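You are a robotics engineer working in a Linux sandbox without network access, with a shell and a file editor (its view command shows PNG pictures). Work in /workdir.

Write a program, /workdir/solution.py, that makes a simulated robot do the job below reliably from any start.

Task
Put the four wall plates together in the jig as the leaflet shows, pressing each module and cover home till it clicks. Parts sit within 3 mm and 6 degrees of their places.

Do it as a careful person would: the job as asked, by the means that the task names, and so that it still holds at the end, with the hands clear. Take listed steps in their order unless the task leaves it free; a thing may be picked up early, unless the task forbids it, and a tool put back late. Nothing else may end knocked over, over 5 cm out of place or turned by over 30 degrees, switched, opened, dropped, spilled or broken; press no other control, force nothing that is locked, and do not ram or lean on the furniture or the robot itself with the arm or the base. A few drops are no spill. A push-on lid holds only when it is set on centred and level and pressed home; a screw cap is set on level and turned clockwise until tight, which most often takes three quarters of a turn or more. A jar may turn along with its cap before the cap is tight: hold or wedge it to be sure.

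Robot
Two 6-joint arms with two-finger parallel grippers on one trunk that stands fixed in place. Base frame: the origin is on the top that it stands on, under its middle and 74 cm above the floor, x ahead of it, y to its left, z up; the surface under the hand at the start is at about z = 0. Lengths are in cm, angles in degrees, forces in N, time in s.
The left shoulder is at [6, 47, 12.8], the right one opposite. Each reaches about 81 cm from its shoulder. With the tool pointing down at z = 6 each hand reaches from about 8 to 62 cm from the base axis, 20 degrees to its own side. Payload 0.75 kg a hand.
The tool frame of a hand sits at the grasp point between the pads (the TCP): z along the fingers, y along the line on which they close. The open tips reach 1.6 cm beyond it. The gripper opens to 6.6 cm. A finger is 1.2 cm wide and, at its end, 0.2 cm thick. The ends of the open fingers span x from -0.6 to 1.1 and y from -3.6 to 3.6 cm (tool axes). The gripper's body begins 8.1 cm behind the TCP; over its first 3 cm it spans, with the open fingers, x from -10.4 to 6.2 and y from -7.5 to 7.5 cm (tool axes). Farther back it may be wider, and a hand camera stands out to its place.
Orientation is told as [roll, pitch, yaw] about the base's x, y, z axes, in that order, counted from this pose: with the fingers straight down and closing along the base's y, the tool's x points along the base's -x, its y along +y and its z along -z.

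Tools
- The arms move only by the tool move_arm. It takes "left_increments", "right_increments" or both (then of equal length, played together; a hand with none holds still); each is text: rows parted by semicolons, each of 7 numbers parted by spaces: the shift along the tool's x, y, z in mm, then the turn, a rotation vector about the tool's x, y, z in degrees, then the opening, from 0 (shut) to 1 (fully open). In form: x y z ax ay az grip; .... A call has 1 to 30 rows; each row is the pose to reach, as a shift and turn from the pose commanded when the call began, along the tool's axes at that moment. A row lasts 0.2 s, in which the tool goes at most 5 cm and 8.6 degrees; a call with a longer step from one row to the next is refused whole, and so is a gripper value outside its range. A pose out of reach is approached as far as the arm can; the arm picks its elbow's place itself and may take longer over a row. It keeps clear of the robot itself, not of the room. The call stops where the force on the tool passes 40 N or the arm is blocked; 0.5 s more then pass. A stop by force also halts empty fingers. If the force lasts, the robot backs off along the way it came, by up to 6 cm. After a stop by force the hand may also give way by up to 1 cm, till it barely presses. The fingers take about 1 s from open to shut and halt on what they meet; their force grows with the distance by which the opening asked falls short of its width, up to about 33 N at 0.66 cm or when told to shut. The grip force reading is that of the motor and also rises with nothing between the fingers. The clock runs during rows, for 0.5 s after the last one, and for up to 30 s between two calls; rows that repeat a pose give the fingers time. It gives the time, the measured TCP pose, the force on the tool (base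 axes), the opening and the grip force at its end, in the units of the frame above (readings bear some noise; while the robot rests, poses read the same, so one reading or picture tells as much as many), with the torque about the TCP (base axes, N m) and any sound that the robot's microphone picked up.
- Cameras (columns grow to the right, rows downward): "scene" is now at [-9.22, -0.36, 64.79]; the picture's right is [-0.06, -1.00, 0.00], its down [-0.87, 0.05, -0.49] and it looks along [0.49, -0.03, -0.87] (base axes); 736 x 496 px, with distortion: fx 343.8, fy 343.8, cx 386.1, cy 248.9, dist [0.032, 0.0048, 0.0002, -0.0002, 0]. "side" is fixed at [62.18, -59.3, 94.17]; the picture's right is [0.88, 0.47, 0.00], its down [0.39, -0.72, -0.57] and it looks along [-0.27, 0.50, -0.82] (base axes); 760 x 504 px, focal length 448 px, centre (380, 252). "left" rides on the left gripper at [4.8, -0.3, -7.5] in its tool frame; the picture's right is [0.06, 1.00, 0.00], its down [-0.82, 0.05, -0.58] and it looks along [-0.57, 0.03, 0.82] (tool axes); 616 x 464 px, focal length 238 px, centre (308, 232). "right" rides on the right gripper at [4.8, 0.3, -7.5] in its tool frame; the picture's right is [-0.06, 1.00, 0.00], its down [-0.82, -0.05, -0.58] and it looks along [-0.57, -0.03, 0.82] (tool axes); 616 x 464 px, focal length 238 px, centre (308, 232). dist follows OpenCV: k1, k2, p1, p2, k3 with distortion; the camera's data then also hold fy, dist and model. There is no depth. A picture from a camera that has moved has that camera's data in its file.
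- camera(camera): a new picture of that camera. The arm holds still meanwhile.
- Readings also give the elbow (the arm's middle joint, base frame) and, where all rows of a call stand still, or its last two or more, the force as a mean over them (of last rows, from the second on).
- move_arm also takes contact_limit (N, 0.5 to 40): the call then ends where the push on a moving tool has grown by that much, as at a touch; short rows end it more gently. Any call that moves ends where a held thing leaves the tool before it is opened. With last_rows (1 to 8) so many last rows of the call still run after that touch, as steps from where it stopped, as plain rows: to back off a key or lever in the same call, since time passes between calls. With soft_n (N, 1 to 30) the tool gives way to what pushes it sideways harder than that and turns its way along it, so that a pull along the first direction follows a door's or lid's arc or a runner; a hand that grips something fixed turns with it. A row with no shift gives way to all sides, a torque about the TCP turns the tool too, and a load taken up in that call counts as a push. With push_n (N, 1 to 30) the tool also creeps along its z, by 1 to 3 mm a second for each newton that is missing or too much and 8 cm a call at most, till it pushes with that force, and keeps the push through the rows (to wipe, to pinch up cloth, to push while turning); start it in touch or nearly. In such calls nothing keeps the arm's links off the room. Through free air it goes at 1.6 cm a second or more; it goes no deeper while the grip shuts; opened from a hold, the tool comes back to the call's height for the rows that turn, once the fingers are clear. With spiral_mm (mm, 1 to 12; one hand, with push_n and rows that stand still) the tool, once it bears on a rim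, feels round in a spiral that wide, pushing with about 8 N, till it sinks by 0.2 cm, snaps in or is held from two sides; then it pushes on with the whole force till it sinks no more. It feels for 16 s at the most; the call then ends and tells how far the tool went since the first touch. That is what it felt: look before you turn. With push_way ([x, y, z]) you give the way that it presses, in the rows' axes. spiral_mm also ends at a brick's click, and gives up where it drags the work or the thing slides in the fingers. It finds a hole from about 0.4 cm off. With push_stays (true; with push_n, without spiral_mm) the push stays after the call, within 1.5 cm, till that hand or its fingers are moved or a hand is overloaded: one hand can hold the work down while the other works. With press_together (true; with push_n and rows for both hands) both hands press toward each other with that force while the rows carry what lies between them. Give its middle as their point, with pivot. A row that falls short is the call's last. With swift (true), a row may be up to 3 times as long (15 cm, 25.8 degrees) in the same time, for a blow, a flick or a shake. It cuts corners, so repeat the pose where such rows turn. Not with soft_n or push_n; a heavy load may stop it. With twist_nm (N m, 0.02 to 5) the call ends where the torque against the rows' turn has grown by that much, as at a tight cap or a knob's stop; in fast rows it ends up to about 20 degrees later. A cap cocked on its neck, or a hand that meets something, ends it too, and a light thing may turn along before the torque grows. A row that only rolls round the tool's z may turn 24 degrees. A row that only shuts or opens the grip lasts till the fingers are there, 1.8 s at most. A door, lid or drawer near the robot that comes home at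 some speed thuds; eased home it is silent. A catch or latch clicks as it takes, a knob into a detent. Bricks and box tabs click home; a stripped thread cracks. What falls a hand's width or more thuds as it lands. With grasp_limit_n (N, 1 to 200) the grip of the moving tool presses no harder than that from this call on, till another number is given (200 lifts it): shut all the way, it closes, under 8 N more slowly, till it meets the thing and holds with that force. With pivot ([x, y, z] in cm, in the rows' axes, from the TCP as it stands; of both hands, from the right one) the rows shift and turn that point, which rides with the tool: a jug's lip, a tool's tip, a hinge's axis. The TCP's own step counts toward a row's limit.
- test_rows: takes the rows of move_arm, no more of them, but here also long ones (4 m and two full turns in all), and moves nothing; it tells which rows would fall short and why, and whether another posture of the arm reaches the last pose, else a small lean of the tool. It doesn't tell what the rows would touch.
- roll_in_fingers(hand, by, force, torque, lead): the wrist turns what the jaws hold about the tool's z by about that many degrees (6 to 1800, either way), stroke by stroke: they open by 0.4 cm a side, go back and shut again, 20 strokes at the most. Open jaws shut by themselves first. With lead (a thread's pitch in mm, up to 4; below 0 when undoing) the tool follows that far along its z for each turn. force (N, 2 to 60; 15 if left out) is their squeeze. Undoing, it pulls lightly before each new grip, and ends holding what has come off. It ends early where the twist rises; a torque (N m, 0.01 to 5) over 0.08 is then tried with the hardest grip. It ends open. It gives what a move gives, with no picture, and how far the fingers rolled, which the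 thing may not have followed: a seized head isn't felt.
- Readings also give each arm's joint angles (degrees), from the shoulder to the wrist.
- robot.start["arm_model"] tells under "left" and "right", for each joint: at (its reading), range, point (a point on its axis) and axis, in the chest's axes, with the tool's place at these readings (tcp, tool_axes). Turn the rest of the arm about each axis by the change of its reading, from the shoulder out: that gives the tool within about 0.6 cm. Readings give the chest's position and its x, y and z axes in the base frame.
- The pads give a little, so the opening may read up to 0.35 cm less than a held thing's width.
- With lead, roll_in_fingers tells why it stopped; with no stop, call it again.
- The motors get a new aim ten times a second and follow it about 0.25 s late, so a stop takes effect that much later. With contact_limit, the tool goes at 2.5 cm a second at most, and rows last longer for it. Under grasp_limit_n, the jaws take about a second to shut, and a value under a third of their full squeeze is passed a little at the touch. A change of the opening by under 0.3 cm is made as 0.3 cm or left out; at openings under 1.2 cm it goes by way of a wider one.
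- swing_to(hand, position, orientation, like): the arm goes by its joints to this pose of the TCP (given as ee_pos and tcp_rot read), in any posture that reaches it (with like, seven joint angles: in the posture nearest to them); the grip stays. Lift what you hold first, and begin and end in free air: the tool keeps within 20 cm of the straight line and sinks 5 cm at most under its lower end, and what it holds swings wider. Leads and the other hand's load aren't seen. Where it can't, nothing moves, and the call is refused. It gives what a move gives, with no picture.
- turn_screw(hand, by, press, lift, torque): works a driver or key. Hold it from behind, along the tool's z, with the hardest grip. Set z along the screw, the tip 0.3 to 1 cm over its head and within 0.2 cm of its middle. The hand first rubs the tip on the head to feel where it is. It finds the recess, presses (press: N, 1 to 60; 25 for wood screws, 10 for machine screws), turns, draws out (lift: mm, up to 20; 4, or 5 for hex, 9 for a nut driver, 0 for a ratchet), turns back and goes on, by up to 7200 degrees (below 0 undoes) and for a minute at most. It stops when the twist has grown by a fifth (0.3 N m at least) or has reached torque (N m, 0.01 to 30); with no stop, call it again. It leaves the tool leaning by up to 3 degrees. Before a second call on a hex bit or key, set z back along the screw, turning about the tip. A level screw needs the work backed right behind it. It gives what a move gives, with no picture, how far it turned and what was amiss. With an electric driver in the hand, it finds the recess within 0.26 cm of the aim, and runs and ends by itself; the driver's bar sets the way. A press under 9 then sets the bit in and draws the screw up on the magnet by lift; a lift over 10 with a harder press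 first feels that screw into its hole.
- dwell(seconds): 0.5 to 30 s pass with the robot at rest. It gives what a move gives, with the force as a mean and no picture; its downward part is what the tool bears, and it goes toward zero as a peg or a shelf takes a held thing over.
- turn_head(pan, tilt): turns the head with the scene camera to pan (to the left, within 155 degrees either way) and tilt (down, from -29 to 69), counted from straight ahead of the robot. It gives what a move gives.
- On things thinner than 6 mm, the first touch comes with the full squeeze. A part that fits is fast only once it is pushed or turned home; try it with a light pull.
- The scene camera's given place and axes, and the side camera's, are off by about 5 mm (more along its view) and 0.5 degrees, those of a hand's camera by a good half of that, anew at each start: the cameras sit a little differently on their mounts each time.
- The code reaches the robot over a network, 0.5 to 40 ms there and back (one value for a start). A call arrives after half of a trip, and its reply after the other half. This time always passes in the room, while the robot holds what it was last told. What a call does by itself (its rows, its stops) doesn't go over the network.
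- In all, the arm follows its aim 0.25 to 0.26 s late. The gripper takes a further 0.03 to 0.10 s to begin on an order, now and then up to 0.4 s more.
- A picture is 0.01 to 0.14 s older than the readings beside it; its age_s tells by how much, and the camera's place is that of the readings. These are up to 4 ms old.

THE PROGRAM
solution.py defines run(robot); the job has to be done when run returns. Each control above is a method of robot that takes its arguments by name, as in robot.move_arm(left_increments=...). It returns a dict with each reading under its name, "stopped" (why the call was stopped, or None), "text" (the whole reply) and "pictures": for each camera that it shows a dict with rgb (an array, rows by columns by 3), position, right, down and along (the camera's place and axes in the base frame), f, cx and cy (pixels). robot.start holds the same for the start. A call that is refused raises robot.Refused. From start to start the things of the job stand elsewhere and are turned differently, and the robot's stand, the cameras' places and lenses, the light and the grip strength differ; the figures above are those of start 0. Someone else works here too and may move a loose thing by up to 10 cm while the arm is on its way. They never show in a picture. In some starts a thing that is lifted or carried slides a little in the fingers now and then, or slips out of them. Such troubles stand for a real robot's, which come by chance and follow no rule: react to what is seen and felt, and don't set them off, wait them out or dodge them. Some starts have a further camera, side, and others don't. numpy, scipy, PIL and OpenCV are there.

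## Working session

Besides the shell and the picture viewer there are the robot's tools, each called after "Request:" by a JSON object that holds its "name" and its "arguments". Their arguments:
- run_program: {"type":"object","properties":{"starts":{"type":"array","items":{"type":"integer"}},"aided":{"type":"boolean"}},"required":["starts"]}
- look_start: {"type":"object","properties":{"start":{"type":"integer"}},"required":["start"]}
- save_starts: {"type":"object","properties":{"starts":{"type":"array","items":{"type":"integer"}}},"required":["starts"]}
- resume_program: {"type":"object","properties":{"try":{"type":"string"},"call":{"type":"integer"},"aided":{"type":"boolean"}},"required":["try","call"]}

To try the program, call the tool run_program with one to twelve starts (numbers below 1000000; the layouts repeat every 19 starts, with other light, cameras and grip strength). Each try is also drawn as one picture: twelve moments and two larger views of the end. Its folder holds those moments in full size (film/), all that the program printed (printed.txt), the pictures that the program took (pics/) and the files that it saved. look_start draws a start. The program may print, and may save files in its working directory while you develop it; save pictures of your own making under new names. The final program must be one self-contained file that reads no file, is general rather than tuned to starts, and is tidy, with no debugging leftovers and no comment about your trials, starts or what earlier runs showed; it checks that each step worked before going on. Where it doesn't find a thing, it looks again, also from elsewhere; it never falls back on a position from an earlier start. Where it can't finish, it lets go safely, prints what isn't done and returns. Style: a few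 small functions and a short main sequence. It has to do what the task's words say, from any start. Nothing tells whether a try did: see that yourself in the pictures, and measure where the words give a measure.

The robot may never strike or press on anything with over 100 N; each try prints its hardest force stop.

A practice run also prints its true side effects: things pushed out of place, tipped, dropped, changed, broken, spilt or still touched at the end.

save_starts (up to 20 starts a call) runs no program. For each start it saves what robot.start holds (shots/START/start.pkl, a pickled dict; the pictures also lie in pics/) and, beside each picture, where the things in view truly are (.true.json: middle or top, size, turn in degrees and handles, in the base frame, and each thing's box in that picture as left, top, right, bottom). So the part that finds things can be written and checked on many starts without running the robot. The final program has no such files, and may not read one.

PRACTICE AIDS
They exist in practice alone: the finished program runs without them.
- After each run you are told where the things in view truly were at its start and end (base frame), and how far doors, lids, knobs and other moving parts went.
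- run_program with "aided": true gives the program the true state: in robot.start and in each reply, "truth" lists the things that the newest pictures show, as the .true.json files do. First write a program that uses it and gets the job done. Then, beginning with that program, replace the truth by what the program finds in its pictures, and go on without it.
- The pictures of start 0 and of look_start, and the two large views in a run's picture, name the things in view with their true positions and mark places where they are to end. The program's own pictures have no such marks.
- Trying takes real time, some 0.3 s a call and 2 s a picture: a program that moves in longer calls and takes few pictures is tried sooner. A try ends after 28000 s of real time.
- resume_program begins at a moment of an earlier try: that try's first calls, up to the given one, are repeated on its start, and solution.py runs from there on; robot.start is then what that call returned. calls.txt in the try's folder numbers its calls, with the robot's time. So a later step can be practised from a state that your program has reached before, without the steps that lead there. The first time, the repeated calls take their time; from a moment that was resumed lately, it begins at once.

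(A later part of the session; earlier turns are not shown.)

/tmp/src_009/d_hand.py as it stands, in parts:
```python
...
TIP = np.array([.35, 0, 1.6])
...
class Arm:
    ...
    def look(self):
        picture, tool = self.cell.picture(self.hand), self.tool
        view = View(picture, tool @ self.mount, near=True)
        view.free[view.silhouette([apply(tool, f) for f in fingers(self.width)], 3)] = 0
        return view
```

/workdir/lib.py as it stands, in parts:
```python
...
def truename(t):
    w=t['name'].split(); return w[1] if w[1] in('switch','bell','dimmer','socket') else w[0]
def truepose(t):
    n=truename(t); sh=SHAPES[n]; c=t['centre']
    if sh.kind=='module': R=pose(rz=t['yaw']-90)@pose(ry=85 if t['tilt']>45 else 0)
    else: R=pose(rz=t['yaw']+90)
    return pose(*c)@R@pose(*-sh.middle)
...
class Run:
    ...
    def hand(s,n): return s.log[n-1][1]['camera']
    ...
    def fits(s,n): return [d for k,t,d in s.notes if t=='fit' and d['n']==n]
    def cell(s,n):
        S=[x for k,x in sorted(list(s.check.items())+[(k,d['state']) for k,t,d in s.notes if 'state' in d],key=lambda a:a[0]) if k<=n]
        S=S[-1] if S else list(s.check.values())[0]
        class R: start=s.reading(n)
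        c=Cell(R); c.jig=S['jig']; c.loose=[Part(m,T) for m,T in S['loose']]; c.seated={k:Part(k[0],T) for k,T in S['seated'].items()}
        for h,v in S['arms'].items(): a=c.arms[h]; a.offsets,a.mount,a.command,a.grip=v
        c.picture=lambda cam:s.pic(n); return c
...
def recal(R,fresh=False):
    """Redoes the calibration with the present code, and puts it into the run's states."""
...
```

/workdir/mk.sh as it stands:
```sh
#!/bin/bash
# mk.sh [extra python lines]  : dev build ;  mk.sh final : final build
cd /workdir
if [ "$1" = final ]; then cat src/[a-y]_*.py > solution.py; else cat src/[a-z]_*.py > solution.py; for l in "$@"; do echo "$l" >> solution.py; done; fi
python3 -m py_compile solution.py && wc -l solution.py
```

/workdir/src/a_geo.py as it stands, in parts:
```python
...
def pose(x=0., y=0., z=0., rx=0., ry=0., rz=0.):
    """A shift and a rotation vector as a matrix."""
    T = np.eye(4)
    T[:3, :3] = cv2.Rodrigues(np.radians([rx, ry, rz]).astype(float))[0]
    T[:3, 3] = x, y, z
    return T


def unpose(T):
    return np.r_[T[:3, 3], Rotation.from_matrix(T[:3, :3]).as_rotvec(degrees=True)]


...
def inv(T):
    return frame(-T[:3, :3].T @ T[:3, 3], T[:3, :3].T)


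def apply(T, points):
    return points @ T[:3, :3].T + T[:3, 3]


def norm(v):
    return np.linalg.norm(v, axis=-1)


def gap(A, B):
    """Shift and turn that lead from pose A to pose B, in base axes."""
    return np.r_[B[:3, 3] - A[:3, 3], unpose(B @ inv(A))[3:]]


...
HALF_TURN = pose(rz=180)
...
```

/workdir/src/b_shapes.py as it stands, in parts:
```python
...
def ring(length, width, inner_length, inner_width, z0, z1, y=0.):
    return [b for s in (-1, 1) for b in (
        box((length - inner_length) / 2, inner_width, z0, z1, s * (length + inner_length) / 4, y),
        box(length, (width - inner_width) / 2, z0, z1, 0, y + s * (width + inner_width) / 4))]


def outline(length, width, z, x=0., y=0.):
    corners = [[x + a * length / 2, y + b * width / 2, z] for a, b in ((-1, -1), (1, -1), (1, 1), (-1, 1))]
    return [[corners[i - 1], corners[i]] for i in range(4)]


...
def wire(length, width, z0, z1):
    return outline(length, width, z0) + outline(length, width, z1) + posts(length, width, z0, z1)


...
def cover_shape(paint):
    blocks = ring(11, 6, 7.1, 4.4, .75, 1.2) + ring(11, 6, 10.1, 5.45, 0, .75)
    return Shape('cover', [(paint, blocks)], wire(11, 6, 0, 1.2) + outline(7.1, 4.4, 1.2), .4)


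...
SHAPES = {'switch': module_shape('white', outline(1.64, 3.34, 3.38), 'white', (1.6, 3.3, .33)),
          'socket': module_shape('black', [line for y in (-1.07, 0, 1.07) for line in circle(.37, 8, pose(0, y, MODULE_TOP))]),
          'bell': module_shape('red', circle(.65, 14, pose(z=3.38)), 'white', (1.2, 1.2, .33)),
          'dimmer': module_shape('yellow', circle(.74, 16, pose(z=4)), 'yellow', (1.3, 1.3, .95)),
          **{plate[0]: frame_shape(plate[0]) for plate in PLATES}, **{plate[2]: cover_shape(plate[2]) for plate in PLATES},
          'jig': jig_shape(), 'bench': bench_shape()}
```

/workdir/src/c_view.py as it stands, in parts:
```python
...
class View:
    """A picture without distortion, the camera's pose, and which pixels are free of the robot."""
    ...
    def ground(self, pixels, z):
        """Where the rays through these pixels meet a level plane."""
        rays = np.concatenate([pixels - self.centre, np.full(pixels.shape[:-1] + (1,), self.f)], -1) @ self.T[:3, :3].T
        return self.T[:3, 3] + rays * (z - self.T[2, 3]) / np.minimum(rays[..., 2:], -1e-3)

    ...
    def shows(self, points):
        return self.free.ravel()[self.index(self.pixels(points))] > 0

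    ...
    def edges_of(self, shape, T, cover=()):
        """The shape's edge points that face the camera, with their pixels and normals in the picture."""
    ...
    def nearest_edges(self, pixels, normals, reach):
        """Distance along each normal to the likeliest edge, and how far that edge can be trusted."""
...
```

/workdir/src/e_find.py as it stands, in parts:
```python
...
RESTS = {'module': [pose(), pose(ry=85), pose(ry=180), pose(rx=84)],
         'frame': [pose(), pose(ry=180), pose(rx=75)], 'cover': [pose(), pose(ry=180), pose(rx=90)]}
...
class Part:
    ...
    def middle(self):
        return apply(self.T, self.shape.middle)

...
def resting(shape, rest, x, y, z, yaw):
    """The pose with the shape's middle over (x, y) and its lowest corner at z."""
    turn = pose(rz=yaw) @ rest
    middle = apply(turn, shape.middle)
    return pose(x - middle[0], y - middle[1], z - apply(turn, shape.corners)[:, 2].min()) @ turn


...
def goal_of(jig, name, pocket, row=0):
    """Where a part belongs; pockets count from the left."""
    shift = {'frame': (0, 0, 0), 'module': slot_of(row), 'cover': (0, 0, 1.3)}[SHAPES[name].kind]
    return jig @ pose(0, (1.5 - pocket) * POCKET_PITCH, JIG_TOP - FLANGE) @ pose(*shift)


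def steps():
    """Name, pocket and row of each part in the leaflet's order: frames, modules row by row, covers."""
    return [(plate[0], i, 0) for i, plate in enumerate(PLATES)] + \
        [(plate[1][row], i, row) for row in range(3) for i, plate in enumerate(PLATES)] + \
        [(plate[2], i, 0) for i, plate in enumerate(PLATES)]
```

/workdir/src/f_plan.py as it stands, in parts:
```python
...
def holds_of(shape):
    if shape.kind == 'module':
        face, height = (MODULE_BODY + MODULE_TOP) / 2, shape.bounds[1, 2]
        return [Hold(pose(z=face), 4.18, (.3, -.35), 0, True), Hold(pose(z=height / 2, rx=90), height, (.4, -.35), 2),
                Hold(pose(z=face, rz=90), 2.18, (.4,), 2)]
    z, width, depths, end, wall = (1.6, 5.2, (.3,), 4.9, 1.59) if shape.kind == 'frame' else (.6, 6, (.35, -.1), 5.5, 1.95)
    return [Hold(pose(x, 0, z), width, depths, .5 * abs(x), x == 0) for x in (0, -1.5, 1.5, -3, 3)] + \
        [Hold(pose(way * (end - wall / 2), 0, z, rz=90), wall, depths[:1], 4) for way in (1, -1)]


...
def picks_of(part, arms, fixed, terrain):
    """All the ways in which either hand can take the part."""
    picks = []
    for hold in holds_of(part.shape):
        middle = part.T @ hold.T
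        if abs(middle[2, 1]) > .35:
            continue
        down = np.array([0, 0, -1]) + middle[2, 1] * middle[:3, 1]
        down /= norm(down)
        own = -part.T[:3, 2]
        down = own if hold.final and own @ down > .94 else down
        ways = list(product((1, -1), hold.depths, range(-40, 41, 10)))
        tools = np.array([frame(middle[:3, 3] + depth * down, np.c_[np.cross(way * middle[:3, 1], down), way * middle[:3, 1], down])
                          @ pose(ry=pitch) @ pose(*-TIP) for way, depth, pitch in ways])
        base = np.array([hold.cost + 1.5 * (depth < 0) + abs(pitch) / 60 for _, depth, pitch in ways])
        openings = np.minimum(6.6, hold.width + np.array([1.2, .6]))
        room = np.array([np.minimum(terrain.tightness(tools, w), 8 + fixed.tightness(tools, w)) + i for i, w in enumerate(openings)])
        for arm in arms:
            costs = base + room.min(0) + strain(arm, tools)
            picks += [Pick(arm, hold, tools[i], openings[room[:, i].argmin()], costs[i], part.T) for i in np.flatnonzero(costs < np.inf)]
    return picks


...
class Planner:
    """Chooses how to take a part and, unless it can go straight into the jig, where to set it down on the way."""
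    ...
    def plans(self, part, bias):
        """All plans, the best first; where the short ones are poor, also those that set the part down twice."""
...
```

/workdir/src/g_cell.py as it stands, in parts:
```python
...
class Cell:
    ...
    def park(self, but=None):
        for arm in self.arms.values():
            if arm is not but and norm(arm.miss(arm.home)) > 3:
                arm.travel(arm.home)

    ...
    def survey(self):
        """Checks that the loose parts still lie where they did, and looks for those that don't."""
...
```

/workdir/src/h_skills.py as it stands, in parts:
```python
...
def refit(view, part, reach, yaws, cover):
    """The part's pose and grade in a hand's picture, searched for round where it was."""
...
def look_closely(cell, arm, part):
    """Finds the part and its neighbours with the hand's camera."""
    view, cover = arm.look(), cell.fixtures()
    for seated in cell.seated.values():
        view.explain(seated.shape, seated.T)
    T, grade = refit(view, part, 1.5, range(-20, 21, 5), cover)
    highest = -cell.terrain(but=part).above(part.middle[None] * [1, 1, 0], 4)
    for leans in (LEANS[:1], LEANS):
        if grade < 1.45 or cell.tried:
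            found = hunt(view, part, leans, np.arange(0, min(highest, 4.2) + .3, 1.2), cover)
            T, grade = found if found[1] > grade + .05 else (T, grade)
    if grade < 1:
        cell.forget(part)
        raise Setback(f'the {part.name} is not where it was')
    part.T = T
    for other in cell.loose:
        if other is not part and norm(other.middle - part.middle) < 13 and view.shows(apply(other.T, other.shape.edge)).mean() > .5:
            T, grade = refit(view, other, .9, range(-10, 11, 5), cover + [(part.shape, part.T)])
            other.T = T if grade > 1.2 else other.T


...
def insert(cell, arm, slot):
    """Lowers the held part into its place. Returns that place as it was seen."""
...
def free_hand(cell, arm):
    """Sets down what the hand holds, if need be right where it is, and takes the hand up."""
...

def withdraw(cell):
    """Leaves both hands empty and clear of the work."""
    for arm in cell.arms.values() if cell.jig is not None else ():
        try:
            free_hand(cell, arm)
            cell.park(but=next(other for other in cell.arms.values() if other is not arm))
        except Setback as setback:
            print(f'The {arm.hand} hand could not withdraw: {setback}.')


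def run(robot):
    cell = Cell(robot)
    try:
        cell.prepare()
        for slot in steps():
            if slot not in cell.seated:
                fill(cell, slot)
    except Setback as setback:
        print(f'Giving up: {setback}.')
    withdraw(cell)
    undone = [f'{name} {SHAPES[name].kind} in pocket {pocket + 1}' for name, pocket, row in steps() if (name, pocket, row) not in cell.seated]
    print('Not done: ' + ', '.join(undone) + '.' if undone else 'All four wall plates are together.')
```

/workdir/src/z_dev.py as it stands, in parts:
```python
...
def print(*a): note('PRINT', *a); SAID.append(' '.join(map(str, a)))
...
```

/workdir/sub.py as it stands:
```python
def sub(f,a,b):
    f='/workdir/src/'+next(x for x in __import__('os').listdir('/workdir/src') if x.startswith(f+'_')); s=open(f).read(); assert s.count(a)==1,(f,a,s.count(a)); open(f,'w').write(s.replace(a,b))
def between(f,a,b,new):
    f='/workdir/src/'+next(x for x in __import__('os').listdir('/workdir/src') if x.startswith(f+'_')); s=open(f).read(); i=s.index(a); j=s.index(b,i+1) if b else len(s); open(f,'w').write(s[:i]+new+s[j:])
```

```bash
cd /workdir && python3 - <<'EOF'
from sub import *
between('h','def withdraw(','def run(','''def withdraw(cell):
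    """Leaves both hands empty and clear of the work."""
    for _ in range(3):
        try:
            for arm in cell.arms.values():
                free_hand(cell, arm)
            return cell.park()
        except Setback as setback:
            print(f'The hands are not clear yet: {setback}.')


''')
sub('h',"    withdraw(cell)\n","    if cell.jig is not None:\n        withdraw(cell)\n")
EOF
cat > /tmp/l1.py <<'EOF'
import sys; sys.path.insert(0,'/workdir')
from lib import *
import lib,re
h0=hunt; H=[]
def hunt2(*a):
    t=time.time(); r=h0(*a); H.append('%.2f(%.0fs)'%(r[1],time.time()-t)); return r
lib.hunt=hunt2
r0=refit; G=[]
def refit2(*a):
    r=r0(*a); G.append(r[1]); return r
lib.refit=refit2
out=[]
for r in sys.argv[2:]:
    R=recal(Run(r)); fresh=False
    for i,(n,t,d) in enumerate(R.notes):
        if t.startswith('survey'): fresh=True
        if t.startswith('plan'): name=t.split()[1]
        if fresh and (t.startswith('done look_closely') or 'SETBACK in look_closely' in t):
            fresh=False; c=R.cell(n); arm=c.arms[R.hand(n)]; f=R.fits(n)[0]
            part=min([p for p in c.loose if p.name==name],key=lambda p:norm(p.middle-apply(arm.tool,TIP))); c.loose=[part]; H.clear(); G.clear()
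            tr=R.log[n-1][2]['truth']
            try: look_closely(c,arm,part)
            except Setback as e: print(r,n,e,G,H); continue
            T=[x for x in tr if truename(x)==name and norm(np.array(x['centre'])-part.middle)<2.5]
            dz=part.middle[2]-T[0]['centre'][2] if T else np.nan
            out.append((part.shape.kind,G[0],dz))
            if H or abs(dz)>.25: print(r,n,name,'%.2f'%G[0],H,'dz %.2f'%dz,'tilt %.0f'%np.degrees(np.arccos(part.T[2,2])),T[0]['tilt'] if T else None)
for k in('frame','module','cover'):
    A=np.array([o[1:] for o in out if o[0]==k]); print(k,np.percentile(A[:,0],[0,10,50]),np.nanmean(A[:,1]),np.nanstd(A[:,1]))
EOF
python3 /tmp/l1.py x 009_1901 009_1902 009_1904 009_1907 > /tmp/o1 2>&1 & python3 /tmp/l1.py x 009_1908 009_1909 009_1910 > /tmp/o2 2>&1; wait; cat /tmp/o1 /tmp/o2
```

```text
009_1901 42 the grey is not where it was [np.float64(-0.4739738883039172)] ['-0.09(1s)', '0.19(5s)']
009_1902 122 the purple is not where it was [np.float64(-0.00535324519000141)] ['0.31(1s)', '0.44(7s)']
009_1902 619 dimmer 1.43 ['1.54(1s)'] dz -0.54 tilt 92 85
009_1902 771 white 1.87 [] dz -0.28 tilt 1 0
009_1907 63 the orange is not where it was [np.float64(-0.09856457369864952)] ['0.41(1s)', '0.47(5s)']
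frame [1.61 1.78 1.84] -0.056154160574568235 0.04832786739969599
module [1.43 1.64 1.73] -0.03429987700138986 0.10611615399381943
cover [1.5  1.74 1.81] -0.17943058672783135 0.0530356463288285
009_1910 93 the teal is not where it was [np.float64(-0.018466113215513252)] ['0.10(1s)', '0.33(6s)']
009_1910 237 dimmer 1.44 ['1.44(1s)', '1.53(9s)'] dz -0.28 tilt 92 85
009_1910 817 white 1.91 [] dz -0.25 tilt 1 0
009_1910 866 green 1.84 [] dz -0.36 tilt 7 7
009_1910 1090 blue 1.78 [] dz -0.26 tilt 0 0
frame [1.58 1.69 1.84] -0.06363509945543748 0.058438232583847706
module [1.44 1.61 1.76] -0.012915344962245374 0.0915789076111127
cover [1.65 1.74 1.78] -0.15032744085220934 0.1284034790743504
```

```bash
cd /workdir && cat > /tmp/l2.py <<'EOF'
import sys; sys.path.insert(0,'/workdir')
from lib import *
rows={}
for r in ['009_1902','009_1904','009_1907','009_1908','009_1910']:
    R=recal(Run(r))
    for i,(n,t,d) in enumerate(R.notes):
        if t.startswith('plan'): name=t.split()[1]
        if t.startswith('done look_closely') and SHAPES[name].kind!='module':
            c=R.cell(n); arm=c.arms[R.hand(n)]; f=R.fits(n)[0]; v=arm.look(); sh=SHAPES[name]
            T=[x for x in R.log[n-1][2]['truth'] if truename(x)==name]
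            if not T or T[0]['tilt']>0 or f['grade']<1.4: continue
            P=Part(name,f['T']); P.T,g=refit(v,P,.6,[0],[]); ray=v.T[:3,3]-P.middle
            F=pose(*ray/ray[2]*(T[0]['centre'][2]-.04-P.middle[2]))@P.T
            top=sh.bounds[1,2]; pts,px,nr=v.edges_of(sh,P.T); loc=apply(inv(P.T),pts); keep=v.shows(pts)&(abs(loc[:,2]-top)<1e-3); pts,px,nr,loc=pts[keep],px[keep],nr[keep],loc[keep]
            off,tr=v.nearest_edges(px,nr,3); q=View(v.picture,inv(F)@v.T).ground(px+off[:,None]*nr,top)
            L,W,l,w=(11,6,7.1,4.4) if sh.kind=='cover' else (9.8,5.2,6.62,3.9)
            s=np.sign((inv(F)@v.T)[0,3])*-1
            def med(c,val): m=(abs(loc[:,c]-val)<1e-3)&(tr>.5); return np.median(q[m,c]) if m.sum()>3 else np.nan
            rows.setdefault(sh.kind,[]).append([*[s*med(0,s*x) for x in(-L/2,-l/2,l/2,L/2)],*[med(1,y) for y in(-W/2,-w/2,w/2,W/2)]])
for k,A in rows.items(): print(k,len(A),np.nanmedian(A,0),np.nanstd(A,0))
EOF
python3 /tmp/l2.py
```

```text
frame 34 [-4.91 -3.3   3.32  4.88 -2.58 -1.95  1.95  2.59] [0.03 0.02 0.03 0.04 0.02 0.01 0.01 0.02]
cover 35 [-5.47 -3.46  3.55  5.45 -2.97 -2.17  2.17  2.97] [0.05 0.04 0.03 0.04 0.02 0.02 0.02 0.02]
```

```bash
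cd /workdir && python3 - <<'EOF'
from sub import *
sub('b',"ring(11, 6, 7.1, 4.4, .75, 1.2) + ring(11, 6, 10.1, 5.45, 0, .75)","ring(10.93, 5.95, 7.02, 4.35, .75, 1.2) + ring(10.93, 5.95, 10.1, 5.45, 0, .75)")
sub('b',"wire(11, 6, 0, 1.2) + outline(7.1, 4.4, 1.2)","wire(10.93, 5.95, 0, 1.2) + outline(7.02, 4.35, 1.2)")
sub('f',"5.5, 1.95)","5.5, 2)")
sub('h',"if grade < 1.45 or cell.tried:","if grade < 1.4 or cell.tried:")
EOF
cat > /tmp/p1.py <<'EOF'
import sys; sys.path.insert(0,'/workdir')
from lib import *
def show(P,part,bias=lambda p:0):
    t=time.time(); plans=P.plans(part,bias)
    if not plans: return 'NONE'
    c,p,tool,out=plans[0]
    return '%.1f %s w %.1f tilt %.0f %s (%.1fs)'%(c,p.arm.hand,p.hold.width,np.degrees(np.arccos(min(1,-p.tool[2,2]))),'final' if out is None else unpose(out)[[0,1,2,5]],time.time()-t)
for r,n,name in [('009_1906',39,'grey'),('009_1907',987,'pink'),('009_1909',765,'green')]:
    R=recal(Run(r)); c=R.cell(n); part=[p for p in c.loose if p.name==name][0]
    slot=[s for s in steps() if s[0]==name][0]
    P=Planner(c,part,goal_of(c.jig,*slot)); print(r,show(P,part))
# sweep near the right foot
c.loose=[]
for name,rest in (('grey',0),('white',0),('switch',0),('switch',1)):
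  slot=[s for s in steps() if s[0]==name][0]; P=Planner(c,Part(name,np.eye(4)),goal_of(c.jig,*slot))
  for rad in (13,14.5,16,18):
    row=''
    for ang in (-30,0,45,75,85,95):
        for yaw in range(0,180,30):
            part=Part(name,resting(SHAPES[name],RESTS[SHAPES[name].kind][rest],6+rad*np.cos(np.radians(ang)),47-rad*np.sin(np.radians(ang)),0,yaw))
            pk=picks_of(part,P.arms,P.fixed,P.terrain); row+='.' if not pk else str(min(9,int(min(p.cost for p in pk))))
        row+=' '
    print(name,rest,rad,row)
EOF
python3 /tmp/p1.py
```

```text
009_1906 10.0 left w 5.2 tilt 40 [ 15.5   11.14   0.   -45.  ] (0.2s)
009_1907 11.4 right w 6.0 tilt 40 [ 15.5  -26.26   0.   -15.  ] (0.3s)
009_1909 11.3 right w 6.0 tilt 40 [  40.5    8.6    0.  -105. ] (0.3s)
grey 0 13 101242 012421 144110 454501 .54612 ..4.22 
grey 0 14.5 000141 001410 024000 244400 444401 .545.2 
grey 0 16 000030 000300 013000 144400 344400 .444.1 
grey 0 18 000010 000100 001000 043300 144410 244450 
white 0 13 212353 123532 255211 5.4512 ..4613 ..5.44 
white 0 14.5 101242 012421 134100 354401 654412 ..55.2 
white 0 16 000141 001410 023000 244400 344401 .5.4.1 
white 0 18 000020 000200 001000 043300 144410 34.440 
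switch 0 13 101323 013231 222200 .24.02 .3..1. ...... 
switch 0 14.5 000122 001220 022000 .22.00 .23.01 ..4..2 
switch 0 16 000020 000200 012000 122300 .22.00 ..2..0 
switch 0 18 000010 000100 001000 022200 122300 2.24.0 
switch 1 13 111233 112332 133422 .34.2. .35.2. ...... 
switch 1 14.5 000122 001221 132211 .22.11 .33.12 ..4... 
switch 1 16 000021 000210 012000 122301 242411 ..2..1 
switch 1 18 000010 000100 001000 022200 1.2210 2.23.0 
```

```bash
cd /workdir && python3 - <<'EOF'
from sub import *
sub('f',"range(-40, 41, 10)","range(-50, 51, 10)")
sub('f',"+ abs(pitch) / 60 for","+ abs(pitch) / 60 + 3 * (abs(pitch) > 40) for")
sub('f',"(0, -1.5, 1.5, -3, 3)","(0, -1.5, 1.5, -3, 3, -4.2, 4.2)")
EOF
python3 /tmp/p1.py | head -11; cat /tmp/s9.py; ./mk.sh
```

```text
009_1906 10.0 left w 5.2 tilt 40 [ 15.5   11.14   0.   -45.  ] (0.2s)
009_1907 11.4 right w 6.0 tilt 40 [ 15.5  -26.26   0.   -15.  ] (0.3s)
009_1909 11.3 right w 6.0 tilt 40 [  40.5    8.6    0.  -105. ] (0.3s)
grey 0 13 101242 012421 134110 354501 .54612 ..4922 
grey 0 14.5 000141 001410 024000 244400 444401 .54532 
grey 0 16 000030 000300 013000 144400 344400 4444.1 
grey 0 18 000010 000100 001000 043300 144410 244450 
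white 0 13 212353 123532 255211 5.4512 ..4612 ..5.43 
white 0 14.5 101242 012421 134100 354401 554412 ..5552 
white 0 16 000141 001410 023000 244400 344401 65.4.1 
white 0 18 000020 000200 001000 043300 144410 34.440 
import sys; sys.path.insert(0,'/workdir')
from lib import *
ims=[]; OUT={}
for k,s in enumerate(range(1901,1911)):
    S,log,V=load(f'runs/005_start{s}'); x=V[0]; v=View(x['pic'],camT(x['pic'])); mask_robot(v,[rd(h,x['read']) for h in SIDE]); t=time.time(); mask_floor(v)
    jig,g=find_jig(v); true=pose(round(jig[0,3]/5)*5,round((jig[1,3]+1.5)/5)*5-1.5); v.T=true@inv(jig)@v.T; jig=true; b=SHAPES['bench']; T,_=refine(v,b,jig,(.5,.5,.6,.5,.5,.5),(2,2,2),pivot=v.T[:3,3]); v.T=jig@inv(T)@v.T; P=find_parts(v,jig,WANTED,[]); OUT[s]=(jig,P); t=time.time()-t; errs=[]
    for tr in x['truth']:
        c=[p for p in P if p.name==truename(tr)]
        if not c: errs.append((truename(tr),'missing')); continue
        p=min(c,key=lambda p:norm(p.middle-tr['centre'])); T=truepose(tr); a=min(norm(gap(p.T,T@U)[3:]) for U in(np.eye(4),HALF_TURN)); d=norm(p.middle-tr['centre'])
        if d>.9 or a>15: errs.append((p.name,round(float(d),1),round(a)))
    print(s,'%.2f'%g,len(P),'%.1fs'%t,'low',[(p.name,round(float(p.grade),2)) for p in sorted(P,key=lambda p:p.grade)[:3]],errs)
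    v.rgb=(v.rgb*(.5+.5*v.free[...,None])).astype(np.uint8)
    ims.append(draw(v,[(p.shape,p.T) for p in P]+[(SHAPES['bench'],jig,(0,0,255))],1.6,(80,140,680,380)))
sheet([ims[i] for i in(0,1,4,7,8,9)],2)
pickle.dump({s:(j,[(p.name,p.T) for p in P]) for s,(j,P) in OUT.items()},open('tmp/layouts.pkl','wb'))1587 solution.py
```

```bash
cd /workdir && cat > /tmp/s10.py <<'EOF'
import sys; sys.path.insert(0,'/workdir')
from lib import *
for r in sys.argv[1:]:
    R=recal(Run(r)); n=min(k for k in R.files if k>38 and R.hand(k)=='scene'); c=R.cell(n); c.loose=[]; c.park=lambda but=None:None; t=time.time(); c.survey(); t=time.time()-t; errs=[]
    D=[]
    for tr in R.log[n-1][2]['truth']:
        q=[p for p in c.loose if p.name==truename(tr)]
        if not q: errs.append((truename(tr),'missing')); continue
        p=min(q,key=lambda p:norm(p.middle-tr['centre'])); T=truepose(tr); a=min(norm(gap(p.T,T@U)[3:]) for U in(np.eye(4),HALF_TURN)); d=p.middle-tr['centre']; D.append(d)
        if norm(d)>1.2 or a>15 or abs(d[2])>.5: errs.append((p.name,d.round(1),round(a)))
    print(r,len(c.loose),'%.1fs'%t,np.median(D,0),'low',[(p.name,round(float(p.grade),2)) for p in sorted(c.loose,key=lambda p:p.grade)[:3]],errs)
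EOF
python3 /tmp/s10.py 009_1901 009_1902 009_1904 009_1906 > /tmp/o1 2>&1 & python3 /tmp/s10.py 009_1907 009_1908 009_1909 009_1910 > /tmp/o2 2>&1; wait; cat /tmp/o1 /tmp/o2
```

```text
009_1901 20 4.9s [ 0.33  0.31 -0.05] low [('bell', 1.34), ('dimmer', 1.4), ('socket', 1.5)] []
009_1902 20 4.7s [-0.18 -0.13 -0.05] low [('socket', 1.33), ('switch', 1.37), ('socket', 1.49)] [('blue', array([ 0.3, -0.4, -0.5]), 0)]
009_1904 20 4.4s [-0.37  0.01 -0.05] low [('dimmer', 1.38), ('bell', 1.44), ('socket', 1.5)] []
009_1906 20 4.8s [ 0.1   0.07 -0.05] low [('white', 1.38), ('dimmer', 1.5), ('dimmer', 1.53)] []
009_1907 20 5.1s [ 0.45  0.33 -0.05] low [('bell', 1.09), ('dimmer', 1.12), ('switch', 1.4)] []
009_1908 20 4.4s [-0.21 -0.26 -0.03] low [('dimmer', 1.44), ('dimmer', 1.49), ('switch', 1.55)] []
009_1909 20 4.7s [ 0.73  0.11 -0.01] low [('blue', 1.52), ('bell', 1.57), ('pink', 1.58)] []
009_1910 20 4.4s [-0.58 -0.2  -0.05] low [('socket', 1.4), ('dimmer', 1.64), ('dimmer', 1.64)] []
```

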